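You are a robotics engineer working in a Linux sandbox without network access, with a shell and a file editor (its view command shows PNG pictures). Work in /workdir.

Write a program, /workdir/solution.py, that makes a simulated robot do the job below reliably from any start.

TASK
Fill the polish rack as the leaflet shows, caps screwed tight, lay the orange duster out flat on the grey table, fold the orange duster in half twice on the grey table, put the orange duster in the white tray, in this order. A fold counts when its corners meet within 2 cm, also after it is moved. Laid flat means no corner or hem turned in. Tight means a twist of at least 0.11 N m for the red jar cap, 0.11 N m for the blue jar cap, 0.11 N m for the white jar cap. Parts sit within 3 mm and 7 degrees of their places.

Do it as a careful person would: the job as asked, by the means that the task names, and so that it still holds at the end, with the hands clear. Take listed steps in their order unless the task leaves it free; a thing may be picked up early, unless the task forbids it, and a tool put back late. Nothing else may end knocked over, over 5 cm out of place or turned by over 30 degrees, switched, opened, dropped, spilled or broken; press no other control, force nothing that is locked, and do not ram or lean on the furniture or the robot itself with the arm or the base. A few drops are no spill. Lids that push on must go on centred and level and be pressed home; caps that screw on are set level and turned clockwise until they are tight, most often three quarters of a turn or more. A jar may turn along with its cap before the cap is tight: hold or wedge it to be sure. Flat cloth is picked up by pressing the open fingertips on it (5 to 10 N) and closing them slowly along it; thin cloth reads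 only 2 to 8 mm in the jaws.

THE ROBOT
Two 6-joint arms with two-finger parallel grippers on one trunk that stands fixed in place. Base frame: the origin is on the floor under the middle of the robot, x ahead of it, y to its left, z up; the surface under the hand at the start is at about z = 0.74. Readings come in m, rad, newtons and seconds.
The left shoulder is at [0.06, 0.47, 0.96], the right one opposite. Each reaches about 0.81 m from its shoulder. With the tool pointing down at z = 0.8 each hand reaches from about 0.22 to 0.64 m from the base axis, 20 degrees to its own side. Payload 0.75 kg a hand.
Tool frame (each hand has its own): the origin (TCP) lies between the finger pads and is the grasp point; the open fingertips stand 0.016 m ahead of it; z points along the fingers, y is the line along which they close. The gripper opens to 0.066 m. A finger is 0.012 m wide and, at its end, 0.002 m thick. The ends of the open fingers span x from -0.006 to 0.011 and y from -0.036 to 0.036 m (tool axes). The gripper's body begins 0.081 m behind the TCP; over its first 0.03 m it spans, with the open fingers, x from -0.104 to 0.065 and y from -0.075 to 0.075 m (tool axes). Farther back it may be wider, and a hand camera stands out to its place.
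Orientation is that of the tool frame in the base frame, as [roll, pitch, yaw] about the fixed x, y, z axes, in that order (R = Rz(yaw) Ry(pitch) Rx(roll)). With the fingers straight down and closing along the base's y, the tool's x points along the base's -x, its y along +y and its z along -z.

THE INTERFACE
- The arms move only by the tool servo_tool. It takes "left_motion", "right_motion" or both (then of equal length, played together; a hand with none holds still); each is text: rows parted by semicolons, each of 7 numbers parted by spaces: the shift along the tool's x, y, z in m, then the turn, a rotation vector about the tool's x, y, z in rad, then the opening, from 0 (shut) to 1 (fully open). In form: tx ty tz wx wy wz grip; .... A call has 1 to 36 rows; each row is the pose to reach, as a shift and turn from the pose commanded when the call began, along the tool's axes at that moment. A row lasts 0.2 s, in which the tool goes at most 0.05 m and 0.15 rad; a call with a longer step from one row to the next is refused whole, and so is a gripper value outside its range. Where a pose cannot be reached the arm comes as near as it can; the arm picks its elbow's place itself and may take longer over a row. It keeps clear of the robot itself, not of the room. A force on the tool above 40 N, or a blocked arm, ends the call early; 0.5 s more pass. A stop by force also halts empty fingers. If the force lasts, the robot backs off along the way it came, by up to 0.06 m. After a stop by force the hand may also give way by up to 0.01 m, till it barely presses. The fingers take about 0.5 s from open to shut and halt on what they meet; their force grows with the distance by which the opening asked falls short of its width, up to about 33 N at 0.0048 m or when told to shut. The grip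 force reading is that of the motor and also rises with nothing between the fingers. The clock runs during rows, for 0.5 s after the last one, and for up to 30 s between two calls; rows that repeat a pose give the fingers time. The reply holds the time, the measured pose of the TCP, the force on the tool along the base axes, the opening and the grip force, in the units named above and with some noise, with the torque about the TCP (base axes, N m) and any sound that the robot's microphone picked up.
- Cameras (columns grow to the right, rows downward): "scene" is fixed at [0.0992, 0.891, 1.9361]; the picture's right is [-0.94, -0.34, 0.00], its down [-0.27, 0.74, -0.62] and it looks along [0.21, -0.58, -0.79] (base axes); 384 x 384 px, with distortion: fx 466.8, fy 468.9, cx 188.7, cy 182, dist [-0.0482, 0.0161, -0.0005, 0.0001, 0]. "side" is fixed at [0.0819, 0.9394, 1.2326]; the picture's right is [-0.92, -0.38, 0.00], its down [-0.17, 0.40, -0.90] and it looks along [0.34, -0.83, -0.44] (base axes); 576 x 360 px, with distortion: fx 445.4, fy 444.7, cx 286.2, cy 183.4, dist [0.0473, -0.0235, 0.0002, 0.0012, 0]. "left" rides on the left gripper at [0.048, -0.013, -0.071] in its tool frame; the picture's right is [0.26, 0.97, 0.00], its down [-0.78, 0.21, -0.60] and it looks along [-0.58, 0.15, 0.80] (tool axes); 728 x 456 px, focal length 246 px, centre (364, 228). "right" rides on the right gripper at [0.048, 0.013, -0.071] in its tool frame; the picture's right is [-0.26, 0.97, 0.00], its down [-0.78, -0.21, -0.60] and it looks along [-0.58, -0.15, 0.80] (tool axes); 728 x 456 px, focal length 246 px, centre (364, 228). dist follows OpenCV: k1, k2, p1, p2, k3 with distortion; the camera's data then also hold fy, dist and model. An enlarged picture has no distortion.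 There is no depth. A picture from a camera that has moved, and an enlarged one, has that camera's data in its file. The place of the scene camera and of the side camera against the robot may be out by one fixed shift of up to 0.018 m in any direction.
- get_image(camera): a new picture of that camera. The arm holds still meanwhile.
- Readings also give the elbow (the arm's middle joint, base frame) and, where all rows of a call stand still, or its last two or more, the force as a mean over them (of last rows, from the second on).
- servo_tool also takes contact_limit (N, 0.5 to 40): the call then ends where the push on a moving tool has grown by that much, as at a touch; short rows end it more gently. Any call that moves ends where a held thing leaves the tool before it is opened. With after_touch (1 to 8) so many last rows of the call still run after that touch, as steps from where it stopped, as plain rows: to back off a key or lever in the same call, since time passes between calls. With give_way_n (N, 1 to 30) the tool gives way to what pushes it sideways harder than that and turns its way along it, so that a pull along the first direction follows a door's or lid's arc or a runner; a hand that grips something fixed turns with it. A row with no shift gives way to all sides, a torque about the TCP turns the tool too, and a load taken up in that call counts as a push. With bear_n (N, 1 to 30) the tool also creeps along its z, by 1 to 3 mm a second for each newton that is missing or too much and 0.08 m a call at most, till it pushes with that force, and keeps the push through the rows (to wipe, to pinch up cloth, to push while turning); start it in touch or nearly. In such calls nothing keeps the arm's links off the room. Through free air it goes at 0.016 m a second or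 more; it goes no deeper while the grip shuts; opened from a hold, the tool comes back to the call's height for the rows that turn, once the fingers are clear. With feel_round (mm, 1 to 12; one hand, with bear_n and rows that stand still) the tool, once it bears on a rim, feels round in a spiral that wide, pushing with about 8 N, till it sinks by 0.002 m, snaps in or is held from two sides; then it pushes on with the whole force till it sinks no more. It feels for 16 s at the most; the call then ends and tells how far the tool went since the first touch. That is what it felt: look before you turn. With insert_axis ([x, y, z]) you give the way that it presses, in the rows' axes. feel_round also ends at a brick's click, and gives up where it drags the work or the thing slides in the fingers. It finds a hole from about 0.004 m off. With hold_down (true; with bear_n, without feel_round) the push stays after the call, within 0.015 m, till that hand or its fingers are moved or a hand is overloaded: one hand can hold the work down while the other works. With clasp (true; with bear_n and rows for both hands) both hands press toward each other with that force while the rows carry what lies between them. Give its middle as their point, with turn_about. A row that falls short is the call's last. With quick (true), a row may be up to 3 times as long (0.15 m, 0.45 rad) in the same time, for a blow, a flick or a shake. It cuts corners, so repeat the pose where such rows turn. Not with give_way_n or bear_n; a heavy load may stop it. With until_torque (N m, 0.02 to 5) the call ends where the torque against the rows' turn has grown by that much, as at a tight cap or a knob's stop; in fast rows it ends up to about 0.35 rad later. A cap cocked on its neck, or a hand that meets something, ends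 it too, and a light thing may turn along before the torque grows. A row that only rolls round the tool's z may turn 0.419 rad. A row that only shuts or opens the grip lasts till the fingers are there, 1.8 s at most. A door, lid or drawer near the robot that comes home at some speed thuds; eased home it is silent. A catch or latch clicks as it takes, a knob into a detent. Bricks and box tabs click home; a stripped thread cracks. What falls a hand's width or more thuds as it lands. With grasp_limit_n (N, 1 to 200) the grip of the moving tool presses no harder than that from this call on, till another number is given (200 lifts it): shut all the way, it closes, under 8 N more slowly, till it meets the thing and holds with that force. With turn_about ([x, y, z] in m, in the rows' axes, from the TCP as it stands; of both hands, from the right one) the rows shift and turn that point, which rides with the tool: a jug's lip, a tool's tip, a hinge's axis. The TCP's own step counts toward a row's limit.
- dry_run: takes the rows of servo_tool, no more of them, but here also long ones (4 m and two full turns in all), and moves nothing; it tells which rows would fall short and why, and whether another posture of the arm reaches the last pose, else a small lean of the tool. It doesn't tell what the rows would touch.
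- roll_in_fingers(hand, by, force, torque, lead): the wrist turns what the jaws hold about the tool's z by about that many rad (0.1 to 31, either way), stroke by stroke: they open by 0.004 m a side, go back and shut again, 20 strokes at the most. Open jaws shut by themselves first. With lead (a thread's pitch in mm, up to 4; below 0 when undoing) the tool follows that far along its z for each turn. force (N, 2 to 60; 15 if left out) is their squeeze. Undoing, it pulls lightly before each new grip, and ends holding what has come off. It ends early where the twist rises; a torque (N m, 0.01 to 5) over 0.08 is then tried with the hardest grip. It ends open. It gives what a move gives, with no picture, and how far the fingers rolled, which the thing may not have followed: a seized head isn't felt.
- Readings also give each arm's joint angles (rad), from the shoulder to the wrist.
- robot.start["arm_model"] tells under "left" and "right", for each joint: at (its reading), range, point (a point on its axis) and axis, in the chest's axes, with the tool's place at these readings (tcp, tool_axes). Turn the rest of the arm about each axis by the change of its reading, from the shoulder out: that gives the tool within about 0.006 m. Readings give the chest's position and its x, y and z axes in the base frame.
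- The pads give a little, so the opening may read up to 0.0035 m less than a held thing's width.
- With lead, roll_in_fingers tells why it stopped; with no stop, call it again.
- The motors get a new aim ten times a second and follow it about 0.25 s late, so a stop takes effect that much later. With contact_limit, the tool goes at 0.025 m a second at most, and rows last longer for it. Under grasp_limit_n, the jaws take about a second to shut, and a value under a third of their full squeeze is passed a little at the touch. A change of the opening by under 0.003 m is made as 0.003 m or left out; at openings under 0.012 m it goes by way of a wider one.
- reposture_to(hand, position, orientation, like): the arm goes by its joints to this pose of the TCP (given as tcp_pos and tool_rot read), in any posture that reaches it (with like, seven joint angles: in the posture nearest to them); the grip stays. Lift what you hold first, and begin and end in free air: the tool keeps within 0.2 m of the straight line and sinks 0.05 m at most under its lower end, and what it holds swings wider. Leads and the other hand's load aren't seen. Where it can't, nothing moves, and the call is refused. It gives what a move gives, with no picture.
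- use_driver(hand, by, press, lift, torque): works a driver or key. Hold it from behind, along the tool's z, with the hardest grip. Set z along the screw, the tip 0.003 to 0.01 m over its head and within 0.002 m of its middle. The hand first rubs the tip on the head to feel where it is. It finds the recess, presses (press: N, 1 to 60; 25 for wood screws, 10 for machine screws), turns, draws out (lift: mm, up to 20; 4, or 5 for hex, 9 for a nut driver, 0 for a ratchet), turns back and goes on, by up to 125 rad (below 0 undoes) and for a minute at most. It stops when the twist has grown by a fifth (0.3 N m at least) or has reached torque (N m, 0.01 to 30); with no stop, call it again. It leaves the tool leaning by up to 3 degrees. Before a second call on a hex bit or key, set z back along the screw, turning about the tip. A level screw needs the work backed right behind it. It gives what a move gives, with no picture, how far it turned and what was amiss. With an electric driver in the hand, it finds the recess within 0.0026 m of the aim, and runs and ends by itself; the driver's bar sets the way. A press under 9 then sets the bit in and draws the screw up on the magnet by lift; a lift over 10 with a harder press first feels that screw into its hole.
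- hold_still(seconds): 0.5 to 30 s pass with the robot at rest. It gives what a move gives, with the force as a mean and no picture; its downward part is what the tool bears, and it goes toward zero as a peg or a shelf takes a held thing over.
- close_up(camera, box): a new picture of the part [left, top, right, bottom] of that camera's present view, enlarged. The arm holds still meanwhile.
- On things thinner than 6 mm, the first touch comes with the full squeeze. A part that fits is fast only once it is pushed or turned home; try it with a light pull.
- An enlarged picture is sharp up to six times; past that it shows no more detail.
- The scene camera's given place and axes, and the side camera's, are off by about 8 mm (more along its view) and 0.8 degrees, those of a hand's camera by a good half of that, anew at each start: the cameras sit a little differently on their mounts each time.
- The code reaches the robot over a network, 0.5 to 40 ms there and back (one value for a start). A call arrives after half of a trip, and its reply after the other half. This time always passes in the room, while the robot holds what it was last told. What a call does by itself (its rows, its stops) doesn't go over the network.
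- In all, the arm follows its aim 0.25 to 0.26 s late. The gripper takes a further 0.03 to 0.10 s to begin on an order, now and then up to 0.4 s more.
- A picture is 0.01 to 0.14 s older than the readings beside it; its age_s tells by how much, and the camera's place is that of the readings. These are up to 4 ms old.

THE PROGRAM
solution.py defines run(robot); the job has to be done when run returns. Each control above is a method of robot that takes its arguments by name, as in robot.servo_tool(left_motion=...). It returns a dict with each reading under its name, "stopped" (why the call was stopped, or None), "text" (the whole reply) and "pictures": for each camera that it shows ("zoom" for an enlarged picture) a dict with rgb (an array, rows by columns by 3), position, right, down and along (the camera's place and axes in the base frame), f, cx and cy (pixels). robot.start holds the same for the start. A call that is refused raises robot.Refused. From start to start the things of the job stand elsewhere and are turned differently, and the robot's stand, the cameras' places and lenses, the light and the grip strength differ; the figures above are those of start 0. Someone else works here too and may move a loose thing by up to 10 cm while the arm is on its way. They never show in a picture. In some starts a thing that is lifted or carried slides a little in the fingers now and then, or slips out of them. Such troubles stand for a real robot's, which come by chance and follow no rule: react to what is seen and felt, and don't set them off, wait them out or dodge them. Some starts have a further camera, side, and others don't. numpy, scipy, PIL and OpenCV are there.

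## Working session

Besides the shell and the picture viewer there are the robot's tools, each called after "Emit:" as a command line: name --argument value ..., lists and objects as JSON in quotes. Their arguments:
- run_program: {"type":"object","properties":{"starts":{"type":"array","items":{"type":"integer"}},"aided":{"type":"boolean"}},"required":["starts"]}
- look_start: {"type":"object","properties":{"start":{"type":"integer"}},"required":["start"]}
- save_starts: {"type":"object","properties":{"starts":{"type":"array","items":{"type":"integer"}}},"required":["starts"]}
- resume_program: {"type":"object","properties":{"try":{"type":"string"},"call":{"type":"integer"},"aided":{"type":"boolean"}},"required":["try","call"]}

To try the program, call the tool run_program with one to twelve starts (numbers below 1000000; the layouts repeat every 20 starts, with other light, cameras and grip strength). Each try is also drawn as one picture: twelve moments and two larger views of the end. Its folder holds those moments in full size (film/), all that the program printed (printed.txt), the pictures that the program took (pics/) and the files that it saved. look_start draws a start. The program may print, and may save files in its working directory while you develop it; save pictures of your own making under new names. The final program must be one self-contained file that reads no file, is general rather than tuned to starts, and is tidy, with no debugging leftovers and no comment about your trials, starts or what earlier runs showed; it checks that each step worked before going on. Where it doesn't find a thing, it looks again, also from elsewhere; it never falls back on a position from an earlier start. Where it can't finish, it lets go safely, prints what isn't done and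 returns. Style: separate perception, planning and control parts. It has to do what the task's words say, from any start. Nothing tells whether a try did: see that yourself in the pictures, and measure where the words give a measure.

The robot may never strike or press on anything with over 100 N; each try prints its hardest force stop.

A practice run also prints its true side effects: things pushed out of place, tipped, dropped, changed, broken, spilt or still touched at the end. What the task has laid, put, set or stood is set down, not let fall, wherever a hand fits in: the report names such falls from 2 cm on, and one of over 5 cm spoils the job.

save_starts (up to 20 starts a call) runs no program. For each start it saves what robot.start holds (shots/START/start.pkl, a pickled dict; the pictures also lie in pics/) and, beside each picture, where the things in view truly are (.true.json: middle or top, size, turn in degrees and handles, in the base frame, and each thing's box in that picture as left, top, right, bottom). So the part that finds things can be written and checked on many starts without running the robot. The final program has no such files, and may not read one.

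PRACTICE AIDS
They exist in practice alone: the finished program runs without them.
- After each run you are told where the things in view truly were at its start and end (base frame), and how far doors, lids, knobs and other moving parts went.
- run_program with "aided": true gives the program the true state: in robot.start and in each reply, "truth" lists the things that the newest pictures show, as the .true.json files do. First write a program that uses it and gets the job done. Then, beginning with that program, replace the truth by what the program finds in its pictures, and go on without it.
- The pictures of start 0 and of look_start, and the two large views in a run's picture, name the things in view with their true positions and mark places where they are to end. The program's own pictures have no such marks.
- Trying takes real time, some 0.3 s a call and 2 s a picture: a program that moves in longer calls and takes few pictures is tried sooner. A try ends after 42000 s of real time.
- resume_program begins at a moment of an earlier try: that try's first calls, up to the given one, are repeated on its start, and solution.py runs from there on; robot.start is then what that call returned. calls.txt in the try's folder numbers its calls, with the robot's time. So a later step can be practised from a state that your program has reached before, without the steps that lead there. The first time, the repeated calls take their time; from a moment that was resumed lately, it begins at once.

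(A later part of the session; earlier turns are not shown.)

```bash
cd /workdir && cat src/a_geometry.py src/b_control.py
```

```text
"""Fill the polish rack, then spread, fold and put away the duster.

The file has five parts: geometry, control, perception, planning and the job itself.
Lengths are in metres and angles in radians. Poses are 4 x 4 matrices in the base frame.
"""
import contextlib
import copy
import itertools
from dataclasses import dataclass

import cv2
import numpy as np
from scipy.optimize import least_squares
from scipy.spatial.transform import Rotation

# ======================================================================================
# Geometry
# ======================================================================================

X, Y, Z = np.eye(3)
TABLE = 0.74
MAT = TABLE + 0.006
FINGERTIP = 0.016
FULL_OPENING = 0.066


class Setback(Exception):
    """A step did not work out."""


def rot(vector):
    return cv2.Rodrigues(np.asarray(vector, float))[0]


def rotvec(matrix):
    return Rotation.from_matrix(matrix).as_rotvec()


def pose(rotation=np.eye(3), position=(0, 0, 0)):
    frame = np.eye(4)
    frame[:3, :3], frame[:3, 3] = rotation, position
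    return frame


def nudge(twist):
    """The pose given by three shifts and a rotation vector."""
    return pose(rot(twist[3:6]), twist[:3])


def inv(frame):
    return pose(frame[:3, :3].T, -frame[:3, :3].T @ frame[:3, 3])


def apply(frame, points):
    return np.asarray(points, float) @ frame[:3, :3].T + frame[:3, 3]


def shifted(frame, shift):
    return pose(frame[:3, :3], frame[:3, 3] + shift)


def norm(vectors):
    return np.linalg.norm(vectors, axis=-1)


def unit(vectors):
    return vectors / np.maximum(norm(vectors), 1e-12)[..., None]


def wrap(angle, period=2 * np.pi):
    return (angle + period / 2) % period - period / 2


def angle_between(a, b):
    return np.arccos(np.clip(unit(a) @ unit(b), -1, 1))


def turning(a, b):
    """The least rotation that takes the direction a to the direction b."""
    return rot(unit(np.cross(a, b)) * angle_between(a, b))


def bearing(vector):
    return np.arctan2(vector[1], vector[0])


def heading(angle):
    return np.array([np.cos(angle), np.sin(angle), 0.0])


def at_height(point, z):
    return np.array([point[0], point[1], z])


def downward(yaw=0.0, lean=0.0, toward=None):
    """Fingers down and turned by yaw, then leaned so that they point to the bearing `toward`."""
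    toward = yaw if toward is None else toward
    return rot(lean * heading(toward - np.pi / 2)) @ rot(yaw * Z) @ np.diag([-1.0, 1.0, -1.0])


def rectangle(x, y, length, width, z):
    return np.array([[x + a * length / 2, y + b * width / 2, z] for a, b in ((-1, -1), (1, -1), (1, 1), (-1, 1))])


def ring(radius, z):
    return np.array([radius * heading(angle) + z * Z for angle in np.linspace(0, 2 * np.pi, 40, endpoint=False)])


def rounded_box(length, width, height, radius):
    """Points on a box with rounded edges that stands on the origin."""
    octant = unit(np.array(list(itertools.product(range(3), repeat=3))[1:], float))
    corner = np.array([length, width, height]) / 2 - radius + radius * octant
    return np.vstack([corner * signs for signs in itertools.product((-1, 1), repeat=3)]) + height / 2 * Z


def along_outline(corners, spacing):
    """Evenly spread points on a closed polygon, and the polygon's direction at each."""
    sides = np.roll(corners, -1, axis=0) - corners
    ends = np.cumsum(norm(sides))
    count = max(4, round(ends[-1] / spacing))
    way = (np.arange(count) + 0.5) * ends[-1] / count
    side = np.searchsorted(ends, way)
    directions = unit(sides[side])
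    return corners[side] + sides[side] - directions * (ends[side] - way)[:, None], directions


# ======================================================================================
# Control
# ======================================================================================

JOINTS = [0, 1, 3, 4, 5, 6]
FRICTION = np.array([2.0, 15.0, 6.5, 1.5, 3.0, 2.0]) / 1000
ROW_SECONDS = 0.2
MOST_ROWS = 27


class Arm:
    """One arm's kinematics, its calibration and its latest readings."""

    def __init__(self, side, start):
        model = start["arm_model"][side]
        points = np.array(model["point"])[JOINTS] + start["chest position"]
        self.side = side
        self.sense = np.sign(model["axis"][0][2])
        self.shoulder = points[1]
        self.upper = norm(points[2] - points[1])
        self.fore = norm(points[4] - points[2])
        self.hand = norm(np.add(model["tcp"], start["chest position"]) - points[4])
        self.crook = angle_between(points[2] - points[1], Z) * np.sign(points[2][0] - points[1][0]) - model["at"][1]
        self.low, self.high = np.array(model["range"])[JOINTS].T + [[0.04], [-0.04]]
        self.low[2], self.low[4] = self.crook + 0.3, 0.15
        self.errors = np.zeros(15)
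        self.lag, self.friction, self.reversals = np.zeros(6), FRICTION, np.zeros(6)
        self.read(start)
        self.grip = min(1.0, self.opening / FULL_OPENING)
        self.mount = inv(self.reported) @ camera_pose(start["pictures"][side])

    def read(self, reply):
        turn = Rotation.from_euler("xyz", reply[self.side + "_tool_rot"]).as_matrix()
        self.reported = pose(turn, reply[self.side + "_tcp_pos"])
        self.joints = self.inverse(self.reported)
        self.opening = reply[self.side + "_opening"]
        self.force = np.array(reply[self.side + "_ft_force"])
        self.twist = reply[self.side + "_moment"][2]

    def forward(self, q):
        waist = rot(self.sense * q[0] * Z)
        elbow = self.shoulder + waist @ rot((q[1] + self.crook) * Y) @ Z * self.upper
        forearm = waist @ rot((q[1] + q[2]) * Y)
        tool = forearm @ rot(self.sense * q[3] * Z) @ rot(q[4] * Y) @ rot(self.sense * q[5] * Z)
        return pose(tool, elbow + forearm[:, 2] * self.fore + tool[:, 2] * self.hand)

    def inverse(self, frame):
        wrist = frame[:3, 3] - self.hand * frame[:3, 2] - self.shoulder
        cosine = (wrist @ wrist - self.upper ** 2 - self.fore ** 2) / (2 * self.upper * self.fore)
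        bend = np.arccos(np.clip(cosine, -1, 1))
        rise = angle_between(wrist, Z) - np.arctan2(self.fore * np.sin(bend), self.upper + self.fore * np.cos(bend))
        rest = (rot(bearing(wrist) * Z) @ rot((rise + bend) * Y)).T @ frame[:3, :3]
        return np.array([self.sense * bearing(wrist), rise - self.crook, bend + self.crook,
                         self.sense * bearing(rest[:, 2]), angle_between(rest[:, 2], Z),
                         self.sense * np.arctan2(rest[2, 1], -rest[2, 0])])

    def true_tool(self, joints, errors):
        """The errors are six joint offsets, a shift of the whole arm and a twist of the camera's mount."""
        return shifted(self.forward(joints + errors[:6]), errors[6:9])

    def true_mount(self, errors):
        return nudge(errors[9:]) @ self.mount

    @property
    def tool(self):
        return self.true_tool(self.joints, self.errors)

    def solve(self, frame):
        """The joint readings at which the tool truly has this pose."""
        return self.inverse(shifted(frame, -self.errors[6:9])) - self.errors[:6]

    def reaches(self, frame, margin=0.05):
        joints = self.solve(frame)
        return bool(np.all(joints > self.low + margin) and np.all(joints < self.high - margin)
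                    and abs(joints[3]) < 1.7)

    def bearing_to(self, point):
        return bearing(np.asarray(point)[:2] - self.shoulder[:2])

    def route(self, frames, count):
        """Joint readings for `count` even steps along straight lines through the frames."""
        frames = [self.tool, *frames]
        rolls = [self.solve(frame)[5] for frame in frames]
        route = []
        for progress in np.linspace(0, len(frames) - 1, count + 1)[1:]:
            k = min(int(progress), len(frames) - 2)
            a, b, share = frames[k], frames[k + 1], progress - k
            turn = rot(rotvec(turning(a[:3, 2], b[:3, 2])) * share) @ a[:3, :3]
            joints = self.solve(pose(turn, a[:3, 3] + share * (b[:3, 3] - a[:3, 3])))
            joints[5] = rolls[k] + share * (rolls[k + 1] - rolls[k])
            route.append(np.clip(joints, self.low, self.high))
        return np.array(route)

    def rows_for_one_call(self, route):
        """How much of a route fits in one call, whose rows must neither turn too far nor need too much halving."""
        turns = [self.forward(joints)[:3, :3] for joints in [self.joints, *route[:MOST_ROWS]]]
        whole, steps = (norm([rotvec(a.T @ b) for a, b in pairs]) for pairs in (itertools.product(turns[:1], turns[1:]), zip(turns, turns[1:])))
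        rows = np.cumsum(2 ** np.ceil(np.log2(np.maximum(steps / 0.135, 1))))
        return max(1, int(np.sum((np.maximum.accumulate(whole) < 2.0) & (rows <= MOST_ROWS))))

    def lead(self, route):
        """How far each command has to run ahead of the route to overcome the joints' friction."""
        resting = np.abs(route - self.joints).max(axis=0) < 0.0003
        lag, leads = np.where(resting, np.clip(self.lag, -self.friction / 2, self.friction / 2), self.lag), []
        for step in np.diff(np.vstack([self.joints, route]), axis=0):
            lag = np.clip(lag + step * self.friction / 0.0008, -self.friction, self.friction)
            leads.append(lag)
        return np.array(leads)

    def note_arrival(self, start, former_lag, goal, lead):
        """Corrects the lag after a free move, and learns the friction from short moves in which a joint turned back."""
        short = np.abs(goal - start).max() < 0.12
        if short:
            turned_back = former_lag * lead < -0.3 * self.friction ** 2
            self.reversals = self.reversals + turned_back
            gain = turned_back * np.maximum(0.15, 1 / (1.5 + self.reversals))
            overshoot = (self.joints - goal) * np.sign(lead)
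            self.friction = np.clip(self.friction - gain * overshoot, 0.001, 2 * FRICTION + 0.003)
        expected = np.clip(np.where(np.abs(self.joints - start) > 0.003, np.sign(lead), self.lag), -self.friction, self.friction)
        self.lag = expected + 0.25 * short * (self.lag - expected)

    def aimed(self, point, target, way):
        """The pose that has a point of the tool at the target, after a shift along the way and a swing across it.

        The swing is left to the wrist, which has less friction than the shoulder and the elbow.
        """
        joints = self.solve(shifted(self.tool, (target - apply(self.tool, point)) @ way * way))
        bend = joints[2] - self.joints[2]
        if abs(bend) < 0.014:
            joints += bend * np.array([0, 0.5, -1, 0, 0.5, 0])
        return self.swung(self.true_tool(joints, self.errors), point, target)

    def swung(self, frame, point, target):
        """A pose turned about the wrist so that a point of the tool lies in line with the target."""
        here, wrist = apply(frame, [point, -self.hand * Z])
        swing = turning(here - wrist, target - wrist)
        return pose(swing, wrist - swing @ wrist) @ frame


class Body:
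    """Both arms: turns poses into the robot's calls and keeps the readings up to date."""

    def __init__(self, robot):
        self.robot = robot
        self.left, self.right = self.arms = [Arm(side, robot.start) for side in ("left", "right")]

    def call(self, control, **arguments):
        try:
            reply = getattr(self.robot, control)(**arguments)
        except self.robot.Refused as refusal:
            raise Setback(f"{control} was refused: {refusal}") from refusal
        if "left_tcp_pos" in reply:
            for arm in self.arms:
                arm.read(reply)
        return reply

    def servo(self, rows, **options):
        """Plays rows of seven numbers, given for each arm; steps that are too long are halved."""
        tables = np.array([[[0, 0, 0, 0, 0, 0, arm.grip], *table] for arm, table in rows.items()])
        while True:
            steps = np.diff(tables, axis=1)
            long = np.flatnonzero(np.any((norm(steps[..., :3]) > 0.049) | (norm(steps[..., 3:6]) > 0.147), axis=0))
            if not len(long):
                break
            tables = np.insert(tables, long + 1, tables[:, long] + steps[:, long] / 2, axis=1)
        motions = {arm.side + "_motion": "; ".join(" ".join(f"{value:.5f}" for value in row) for row in table[1:])
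                   for arm, table in zip(rows, tables)}
        aims = [arm.inverse(arm.forward(arm.joints + arm.lag) @ nudge(table[-1])) for arm, table in zip(rows, tables)]
        reply = self.call("servo_tool", **motions, **options)
        for arm, table, aim in zip(rows, tables, aims):
            arm.grip, arm.lag = table[-1, 6], np.zeros(6) if reply["stopped"] else wrap(aim - arm.joints)
        return reply

    def play(self, routes, grip=None, rest=0, pressing=False, **options):
        """Follows joint routes; returns why the robot stopped early, if it did."""
        while len(next(iter(routes.values()))):
            count = min(arm.rows_for_one_call(route) for arm, route in routes.items())
            rows, moves = {}, {}
            for arm, route in routes.items():
                leads = arm.lead(route[:count])
                origin = inv(arm.forward(arm.joints + arm.lag))
                steps = [origin @ arm.forward(joints) for joints in route[:count] + leads]
                steps += steps[-1:] * (rest if count == len(route) else 0)
                rows[arm] = [[*step[:3, 3], *rotvec(step[:3, :3]), arm.grip if grip is None else grip] for step in steps]
                moves[arm] = arm.joints, arm.lag, route[count - 1], leads[-1]
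            stopped = self.servo(rows, **options)["stopped"]
            if stopped:
                return stopped
            for arm in [] if pressing else routes:
                arm.note_arrival(*moves[arm])
            routes = {arm: route[count:] for arm, route in routes.items()}
        return None

    def follow(self, paths, speed=0.19, turn_rate=0.6, **options):
        """Takes each arm through its list of poses, all arms in step."""
        count = 1
        for arm, frames in paths.items():
            if not all(arm.reaches(frame, margin=-0.02) for frame in frames):
                raise Setback(f"the {arm.side} hand cannot reach {np.round(frames[-1][:3, 3], 3)}")
            tools = [arm.forward(joints) for joints in [arm.joints, *arm.route(frames, 6 * len(frames))]]
            for a, b in zip(tools, tools[1:]):
                seconds = max(norm(b[:3, 3] - a[:3, 3]) / speed, norm(rotvec(a[:3, :3].T @ b[:3, :3])) / turn_rate)
                count = max(count, int(np.ceil(6 * seconds / ROW_SECONDS)))
        count *= len(frames)
        return self.play({arm: arm.route(frames, count) for arm, frames in paths.items()}, **options)

    def move(self, goals, **options):
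        return self.follow({arm: [frame] for arm, frame in goals.items()}, **options)

    def line_up(self, arm, point, target, way, within=0.0008):
        """Brings a point of the tool onto the line that runs along the way through the target."""
        for _ in range(4):
            miss = target - apply(arm.tool, point)
            across = miss - miss @ way * way
            if norm(across) < within:
                return
            self.move({arm: arm.aimed(point, target - miss + across, way)}, rest=1)

    def creep(self, arm, point, target, way, gaps):
        """Takes a point of the tool along the way to a target, pausing at the gaps; returns how far it fell short."""
        for gap in gaps:
            if (target - apply(arm.tool, point)) @ way > gap + 0.001:
                self.move({arm: arm.aimed(point, target - gap * way, way)}, speed=0.03, rest=1)
            if (target - apply(arm.tool, point)) @ way > gap + 0.007:
                break
        return (target - apply(arm.tool, point)) @ way

    def stir_down(self, arm, point, target):
        """Lowers a point of the tool to a target in small circles, so that it does not stick on a chamfer."""
        start, goal = arm.joints, arm.solve(arm.aimed(point, target, -Z))
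        route = []
        for k, share in enumerate(np.linspace(0, 1, MOST_ROWS - 1)[1:]):
            frame = arm.true_tool(start + share * (goal - start), arm.errors)
            offset = 0.0018 * heading(0.4 * np.pi * k) * (share < 1)
            route.append(arm.solve(arm.swung(frame, point, apply(frame, point) + offset)))
        self.play({arm: np.array(route)}, rest=1, pressing=True)
        return (apply(arm.tool, point) - target)[2]

    def warm_up(self, arm):
        """Moves to and fro a little, from which the arm learns its joints' friction."""
        for shift in [[0.006, 0.008, 0.012], [-0.006, -0.008, -0.012]] * 3:
            self.move({arm: shifted(arm.tool, shift)}, speed=0.03, rest=1)

    def feel_in(self, arm):
        """Presses straight down and feels round until the held thing sinks into the hole under it."""
        axis = [float(value) for value in -arm.reported[2, :3]]
        self.servo({arm: [[0, 0, 0, 0, 0, 0, arm.grip]] * 3}, bear_n=6, feel_round=3, insert_axis=axis)
        arm.lag = np.zeros(6)

    def roll(self, arm, angle, lead=0.0, pace=0.14, **options):
        """Rolls the tool clockwise, advancing by `lead` for each radian; returns whether the robot stopped it."""
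        angles = np.linspace(0, angle, int(abs(angle) / pace) + 2)[1:]
        return bool(self.servo({arm: [[0, 0, lead * turn, 0, 0, turn, arm.grip] for turn in angles]}, **options)["stopped"])

    def set_grip(self, arms, opening, rows=2, **options):
        """Moves only the fingers, to an opening in metres."""
        grip = float(np.clip(opening / FULL_OPENING, 0, 1))
        return self.servo({arm: [[0, 0, 0, 0, 0, 0, grip]] * rows for arm in arms}, **options)

    def look(self, arm, points=None, margin=0.02):
        """A picture from the hand's camera, enlarged round the points if any are given."""
        if points is None:
            picture = self.call("get_image", camera=arm.side)["pictures"][arm.side]
        else:
            box = zoom_box(arm.tool @ arm.true_mount(arm.errors), points, margin)
            picture = self.call("close_up", camera=arm.side, box=box)["pictures"]["zoom"]
        return View(picture, arm)
```

```bash
cd /workdir && cat src/j_job.py src/k_rack_job.py
```

```text
# ======================================================================================
# The job
# ======================================================================================

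class Bench:
    """Knows where the rack, the dish and the tray stand, and calibrates the arms on them."""

    def __init__(self, body):
        self.body = body
        self.rack = self.dish = self.tray = None

    def view_of(self, arm, points, side=None):
        """A picture of the points from one hand, with the other one out of the way."""
        goals = {arm: vantage(arm, points, side)}
        for other in set(self.body.arms) - {arm}:
            if min(norm(other.tool[:3, 3] - place) for place in (goals[arm][:3, 3], np.mean(points, axis=0))) < 0.38:
                goals[other] = parking(other)
        self.body.move(goals, grip=1, rest=1)
        return self.body.look(arm)

    def search_rack(self, arm):
        for y, lean in ((0.35, 0.45), (0.35, 0.2), (0.15, 0.45), (0.55, 0.45), (0.35, 0.7), (-0.05, 0.6)):
            self.body.move({arm: pose(downward(0, lean), [0.36, y, TABLE + 0.28])}, grip=1, rest=2)
            guess = RACK.guesses(self.body.look(arm), [0.5, y, MAT], 0.28)[0]
            rack = RACK.spot(self.body.look(arm, apply(guess, RACK_OUTLINE), 0.04), guess)
            if rack is not None:
                self.rack = rack_pose(*rack[:2, 3], bearing(rack[:3, 0]))
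                return
        raise Setback("the rack was not found")

    def locate(self, pattern, place):
        """Finds the dish or the tray near a place, or else farther off, and measures it from over its middle."""
        for shift in ([0, 0, 0], [0, 0.15, 0], [0, -0.15, 0], [-0.12, 0, 0], [0.1, 0, 0]):
            centre = at_height(place, TABLE) + shift
            frame = find_tray(self.view_of(self.body.right, centre + pattern.box(0.05)), pattern, centre, 0.22)
            if frame is not None:
                frame = find_tray(self.view_of(self.body.right, apply(frame, pattern.box(0.015))), pattern, frame[:3, 3], 0.11)
            if frame is not None:
                return frame
        raise Setback(f"the {pattern.name} was not found")

    def sight(self, arm, pattern, frames, free, sightings):
        """Views a pattern from many postures; tells whether one set of the arm's errors explains nearly all views."""
        misfit, earlier = [], len(sightings)
        for tool in calibration_poses(arm, pattern, frames[pattern], 10 if pattern is RACK else 7):
            if arm.reaches(tool, 0):
                self.body.move({arm: tool}, rest=3)
                view = self.body.look(arm, apply(frames[pattern], pattern.marks), 0.025 if len(sightings) > 2 else 0.06)
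                frame = pattern.spot(view, frames[pattern])
                if frame is not None:
                    sightings.append((view, pattern, view.project(apply(frame, pattern.marks))))
                    misfit = calibrate(arm, sightings, frames, free)
        return len(sightings) - earlier >= (7 if pattern is RACK else 4) and np.sort(misfit)[-2] < 1.5

    def prepare_left(self):
        left, right = self.body.arms
        self.body.move({right: parking(right)})
        for _ in range(3):
            self.search_rack(left)
            frames = {RACK: self.rack}
            if self.sight(left, RACK, frames, RACK, []):
                self.rack = frames[RACK]
                return
        raise Setback("the left arm could not be calibrated")

    def prepare_right(self):
        """The rack ties the right arm to the left one, and the dish gives it its height over the table."""
        left, right = self.body.arms
        for _ in range(3):
            self.body.move({left: parking(left)})
            frames, sightings = {RACK: self.rack}, []
            if self.sight(right, RACK, frames, None, sightings):
                frames[DISH] = self.locate(DISH, right.shoulder + [0.35, 0.17, 0])
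                if self.sight(right, DISH, frames, DISH, sightings):
                    self.dish = frames[DISH]
                    self.body.move({right: parking(right)})
                    return
            self.body.move({right: parking(right)})
            self.search_rack(left)
        raise Setback("the right arm could not be calibrated")


SAFE_HEIGHT = MAT + 0.085
FULL_FORCE = 200
# With this grip the pads slip on a cap once it is well past tight.
CAP_FORCE = 17
POCKET_DEPTH = RACK_TOP - RACK_FLOOR
STROKE_START, STROKE_END = 2.6, -2.1


class RackWork:
    """Fills the rack with the left hand."""

    def __init__(self, bench):
        self.bench, self.body, self.arm = bench, bench.body, bench.body.left
        self.parts = leaflet_parts()
        self.seated = []
        self.ground = bench.rack @ pose(position=[-0.11, 0.03, 0.02])
        self.grip = self.taken_from = None

    def seat(self, part, depth=CAP_SET):
        rise = JAR.size[2] - depth if part.form is CAP else 0
        return self.bench.rack @ pose(position=[POCKET_X, POCKETS[part.pocket], RACK_FLOOR + rise])

    def obstacles(self, but):
        boxes = [(self.bench.rack, RACK_SIZE)]
        for part in self.parts:
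            if part is not but and part.frame is not None:
                boxes += solid_boxes(part.form, self.seat(part, CAP_TIGHT) if part in self.seated else part.frame)
        return boxes

    def rise(self):
        """Lifts the hand clear of everything on the mat."""
        lift = SAFE_HEIGHT - apply(self.arm.tool, PAD)[2]
        if lift > 0.004:
            self.body.move({self.arm: nearest_reachable(self.arm, shifted(self.arm.tool, lift * Z))}, speed=0.12)

    def register_rack(self, view):
        """Takes the rack's pose from a view; tells whether the view showed it."""
        contents = [apply(inv(self.bench.rack) @ self.seat(part, CAP_TIGHT), part.form.points) for part in self.seated]
        rack = refit_rack(view, self.bench.rack, contents)
        if rack is not None:
            self.bench.rack = rack
            for points in contents:
                view.hide(apply(rack, points))
        return rack is not None

    def survey(self, wanted):
        """Finds the rack and the loose parts, looking farther and from other sides until the wanted part shows."""
        self.rise()
        for widen, sides in ((0, (0.0, 2.2, -2.2)), (0.08, (3.1, 1.5, -1.5)), (0.16, (0.7, -0.7, 2.6))):
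            ground = apply(self.ground, along_outline(rectangle(0, 0, 0.28 + widen, 0.36 + widen, 0), 0.06)[0])
            views = []
            for side in sides:
                self.body.move({self.arm: vantage(self.arm, ground, heading(side))}, grip=1, rest=2)
                views.append(self.body.look(self.arm, ground, 0.03))
            if not any([self.register_rack(view) for view in views[::-1]]):
                self.bench.search_rack(self.arm)
            taken = [apply(self.bench.rack, RACK_OUTLINE)]
            for part in self.parts:
                if part not in self.seated:
                    part.frame = find_part(views, part, ground.mean(axis=0), 0.28, taken)
                    taken += [] if part.frame is None else [apply(part.frame, part.form.points)]
            if wanted.frame is not None:
                return
        raise Setback(f"the {wanted.name} was not found")

    def hover_over(self, part):
        """Brings the open hand over the part and looks, until the part stands where the hand expects it."""
        for _ in range(5):
            grip = choose_grip(self.arm, part, self.seat(part), self.obstacles(part))
            taking = part.frame @ grip.tool
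            hover = shifted(taking, -taking[:3, 2] * (SAFE_HEIGHT - apply(taking, PAD)[2]))
            self.rise()
            self.body.move({self.arm: nearest_reachable(self.arm, hover)}, grip=1, rest=2)
            view = self.body.look(self.arm, apply(part.frame, part.form.points), 0.02)
            fit = best_pose([view], part.form, [part.frame], part.frame, tilt=0.01)
            if fit.matched < 0.6 or fit.visible < 0.4:
                self.survey(part)
                continue
            moved, part.frame = norm(fit.frame[:3, 3] - part.frame[:3, 3]), fit.frame
            if moved < 0.01:
                return grip
        raise Setback(f"the {part.name} could not be made out")

    def take(self, part, grip):
        """Grips the part and lifts it a little."""
        taking = part.frame @ grip.tool
        gap = max(part.form.size[2] - part.form.shoulder - 0.008, 0) + part.form.bite + 0.005
        target, way = apply(taking, PAD), taking[:3, 2]
        self.body.move({self.arm: shifted(taking, -(gap + 0.006) * way)}, speed=0.1, grip=grip.opening / FULL_OPENING)
        self.body.creep(self.arm, PAD, target, way, [gap])
        self.body.line_up(self.arm, PAD, target, way, within=0.0012)
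        if self.body.creep(self.arm, PAD, target, way, [0.55 * gap, 0.004, 0, 0]) > 0.004:
            raise Setback(f"the fingers met something on their way to the {part.name}")
        self.body.line_up(self.arm, PAD, target, way, within=0.0012)
        self.body.set_grip([self.arm], 0, grasp_limit_n=CAP_FORCE if part.form is CAP else FULL_FORCE)
        self.grip = Grip(inv(squared_in_jaws(inv(self.arm.tool) @ part.frame, grip)), grip.width, grip.opening)
        self.check_hold(part)
        self.taken_from = self.arm.tool
        self.body.move({self.arm: shifted(self.arm.tool, 0.014 * Z)}, speed=0.06, rest=1)
        self.see_in_hand(part)

    def check_hold(self, part):
        if not -0.005 < self.arm.opening - self.grip.width < 0.004:
            raise Setback(f"the {part.name} is not between the fingers")

    def see_in_hand(self, part):
        """Measures how the part sits in the fingers."""
        self.check_hold(part)
        expected = self.arm.tool @ inv(self.grip.tool)
        view = self.body.look(self.arm, apply(expected, part.form.points), 0.008)
        fit = fit_in_hand(view, part.form, expected)
        if fit.matched < 0.6:
            raise Setback(f"the {part.name} sits askew in the fingers")
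        self.grip.tool = inv(fit.frame) @ view.tool

    def cross_to(self, part, goal):
        """Carries the part over to a pose of the tool, as low as is safe."""
        outline = [along_outline(rectangle(0, 0, *part.form.size[:2], z), 0.008)[0] for z in (0, 0.015)]
        way = lowest_crossing(self.arm, goal, apply(inv(self.grip.tool), np.vstack(outline)), self.obstacles(part))
        if self.body.move({self.arm: way[0]}, speed=0.1) or self.body.follow({self.arm: way[1:]}, speed=0.1):
            raise Setback(f"the way with the {part.name} was cut short")

    def carry(self, part, depth):
        """Holds the part over its seat and looks at both, until neither has shifted; returns the seat's pose."""
        for _ in range(4):
            cost, seat = choose_turn(self.arm, part.form, self.seat(part), self.grip, self.arm.joints[5], self.obstacles(part))
            if cost == np.inf:
                raise Setback(f"the {part.name} cannot be set into its place as it is held")
            turn, goal = inv(self.seat(part)) @ seat, shifted(seat @ self.grip.tool, (depth + 0.014) * Z)
            self.cross_to(part, goal)
            self.body.move({self.arm: shifted(goal, -0.004 * Z)}, speed=0.08, rest=2)
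            self.see_in_hand(part)
            view = self.body.look(self.arm)
            view.hide(apply(view.tool @ inv(self.grip.tool), part.form.points))
            if not self.register_rack(view):
                raise Setback("the rack is not where it was")
            seat = self.seat(part) @ turn
            miss = inv(seat) @ self.arm.tool @ inv(self.grip.tool)
            if norm(miss[:2, 3]) < 0.008 and np.all(np.abs(rotvec(miss[:3, :3])) < [0.05, 0.05, 1 if part.form is CAP else 0.03]):
                return seat
        raise Setback(f"the {part.name} cannot be brought over its place")

    def lower(self, part, seat, depth):
        """Lowers the held part in, feeling for the way where it catches; tells whether it is then seen to sit."""
        foot, target = inv(self.grip.tool)[:3, 3], seat[:3, 3]
        twist = rotvec(seat[:3, :3] @ self.grip.tool[:3, :3] @ self.arm.tool[:3, :3].T)[2]
        if part.form is not CAP and abs(twist) > 0.008:
            self.body.roll(self.arm, -twist)
        self.body.creep(self.arm, foot, target, -Z, [depth + 0.006, depth + 0.003, depth + 0.003])
        self.body.line_up(self.arm, foot, target - 0.0005 * X, -Z)
        if self.body.stir_down(self.arm, foot, target + max(depth - 0.007, 0) * Z - 0.0005 * X) > 0.003:
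            self.body.feel_in(self.arm)
        if self.body.creep(self.arm, foot, target, -Z, [0.003, -0.001]) > 0.55 * depth:
            return False
        return fit_in_seat(self.body.look(self.arm, apply(seat, part.form.points), 0.012), part, seat) is not None

    def set_in(self, part):
        depth = CAP_SET if part.form is CAP else POCKET_DEPTH
        for _ in range(4):
            seat = self.carry(part, depth)
            if self.lower(part, seat, depth):
                self.taken_from = None
                return
            self.body.move({self.arm: shifted(seat @ self.grip.tool, (depth + 0.014) * Z)}, speed=0.05, rest=1)
            self.see_in_hand(part)
        raise Setback(f"the {part.name} does not go into its place")

    def grip_cap_anew(self, cap, turned):
        """Opens the fingers, rolls the wrist back and grips the cap squarely."""
        self.body.set_grip([self.arm], CAP.size[0] + 0.011)
        target = apply(self.seat(cap), (CAP.size[2] - CAP.bite + 0.001 - min(turned * THREAD_LEAD, CAP_TIGHT - CAP_SET)) * Z)
        tool = pose(downward(self.arm.bearing_to(target) + STROKE_START), target + FINGERTIP * Z)
        for _ in range(4):
            if norm(self.arm.tool[:3, 3] - tool[:3, 3]) > 0.003 or angle_between(self.arm.tool[:3, 2], -Z) > 0.035:
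                self.body.move({self.arm: shifted(tool, 0.005 * Z)}, turn_rate=0.72)
                self.body.creep(self.arm, FINGERTIP * Z, target, -Z, [0, 0])
            while self.arm.joints[5] < STROKE_START - 0.3:
                self.body.roll(self.arm, max(self.arm.joints[5] - STROKE_START, -1.7))
            self.body.line_up(self.arm, FINGERTIP * Z, target, -Z)
            if norm(apply(self.arm.tool, FINGERTIP * Z) - target) < 0.003:
                break
        self.body.set_grip([self.arm], 0, grasp_limit_n=CAP_FORCE + max(0.0, turned - 12))
        if abs(self.arm.opening - CAP.size[0]) > 0.004:
            raise Setback(f"the {cap.name} is not on its jar")

    def tighten(self):
        """Turns on in small steps; tells whether the cap then resists as a tight one does.

        The wrist's readings include its friction, so the marks lie well above the twist that is asked for.
        """
        readings = []
        for _ in range(8):
            self.body.roll(self.arm, 0.1)
            readings.append(self.arm.twist)
            if len(readings) > 1 and (readings[-1] > 0.29 or sum(readings[-3:]) > 0.65):
                return True
        return np.mean(readings[-4:]) > 0.17

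    def screw_tight(self, cap, held_true):
        """Turns the cap stroke by stroke until it is tight."""
        turned = 0.0
        while turned < 20:
            if not held_true or self.arm.joints[5] < STROKE_END + 0.3:
                self.grip_cap_anew(cap, turned)
            held_true, start = True, self.arm.joints[5]
            stopped = self.body.roll(self.arm, min(start - STROKE_END, 1.7), THREAD_LEAD, 0.14 if turned < 7 else 0.08, until_torque=0.12)
            if abs(self.arm.opening - CAP.size[0]) > 0.004:
                raise Setback(f"the fingers slipped off the {cap.name}")
            if (stopped or self.arm.twist > 0.14) and self.tighten():
                return
            turned += start - self.arm.joints[5]
        raise Setback(f"the {cap.name} does not get tight")

    def let_go(self, part):
        """Opens the fingers and lifts the hand away; a part that is not in its place is first put back."""
        if self.taken_from is not None and self.arm.opening > 0.012:
            self.cross_to(part, shifted(self.taken_from, 0.018 * Z))
            points = apply(inv(self.grip.tool), part.form.points)
            lowest = points[np.argmin(points @ self.taken_from[2, :3])]
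            ground = at_height(apply(self.taken_from, lowest), apply(part.frame, part.form.points)[:, 2].min())
            self.body.creep(self.arm, lowest, ground, -Z, [0.006, 0.001])
        self.taken_from = None
        self.body.set_grip([self.arm], self.arm.opening + 0.008)
        if apply(self.arm.tool, PAD)[2] < SAFE_HEIGHT - 0.02:
            self.body.move({self.arm: shifted(self.arm.tool, -0.028 * self.arm.tool[:3, 2])}, speed=0.08)
        self.rise()

    def height_over_seat(self, part):
        """Looks at the part's place; returns how high over its seat the part stands there, or None if it does not."""
        self.body.set_grip([self.arm], FULL_OPENING)
        for side in (None, 3.1, 0.0):
            if side is not None:
                self.body.move({self.arm: vantage(self.arm, apply(self.bench.rack, RACK_OUTLINE), heading(side))}, rest=2)
            if self.register_rack(self.body.look(self.arm)):
                seat = self.seat(part, CAP_TIGHT)
                frame = fit_in_seat(self.body.look(self.arm, apply(seat, part.form.points), 0.015), part, seat)
                if frame is not None:
                    part.frame = frame
                    return (inv(seat) @ frame)[2, 3]
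        part.frame = None
        return None

    def put_in(self, part):
        on_jar = False
        for _ in range(6):
            tight = part.form is not CAP
            try:
                if not on_jar:
                    if part.frame is None:
                        self.survey(part)
                    self.take(part, self.hover_over(part))
                    self.set_in(part)
                if part.form is CAP:
                    held = inv(self.grip.tool)
                    self.screw_tight(part, not on_jar and angle_between(held[:3, 2], -Z) < 0.06 and norm(held[:2, 3]) < 0.002)
                    tight = True
            except Setback as setback:
                print(f"Trying again, as {setback}.")
            self.let_go(part)
            height = self.height_over_seat(part)
            if tight and height is not None and height < 0.002:
                self.seated.append(part)
                return
            on_jar = part.form is CAP and height is not None
        raise Setback(f"the {part.name} would not go into its place")

    def fill(self):
        self.body.move({self.arm: nearest_reachable(self.arm, pose(downward(), apply(self.bench.rack, [-0.02, 0, 0.12])))})
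        self.body.warm_up(self.arm)
        for part in self.parts:
            self.put_in(part)
```

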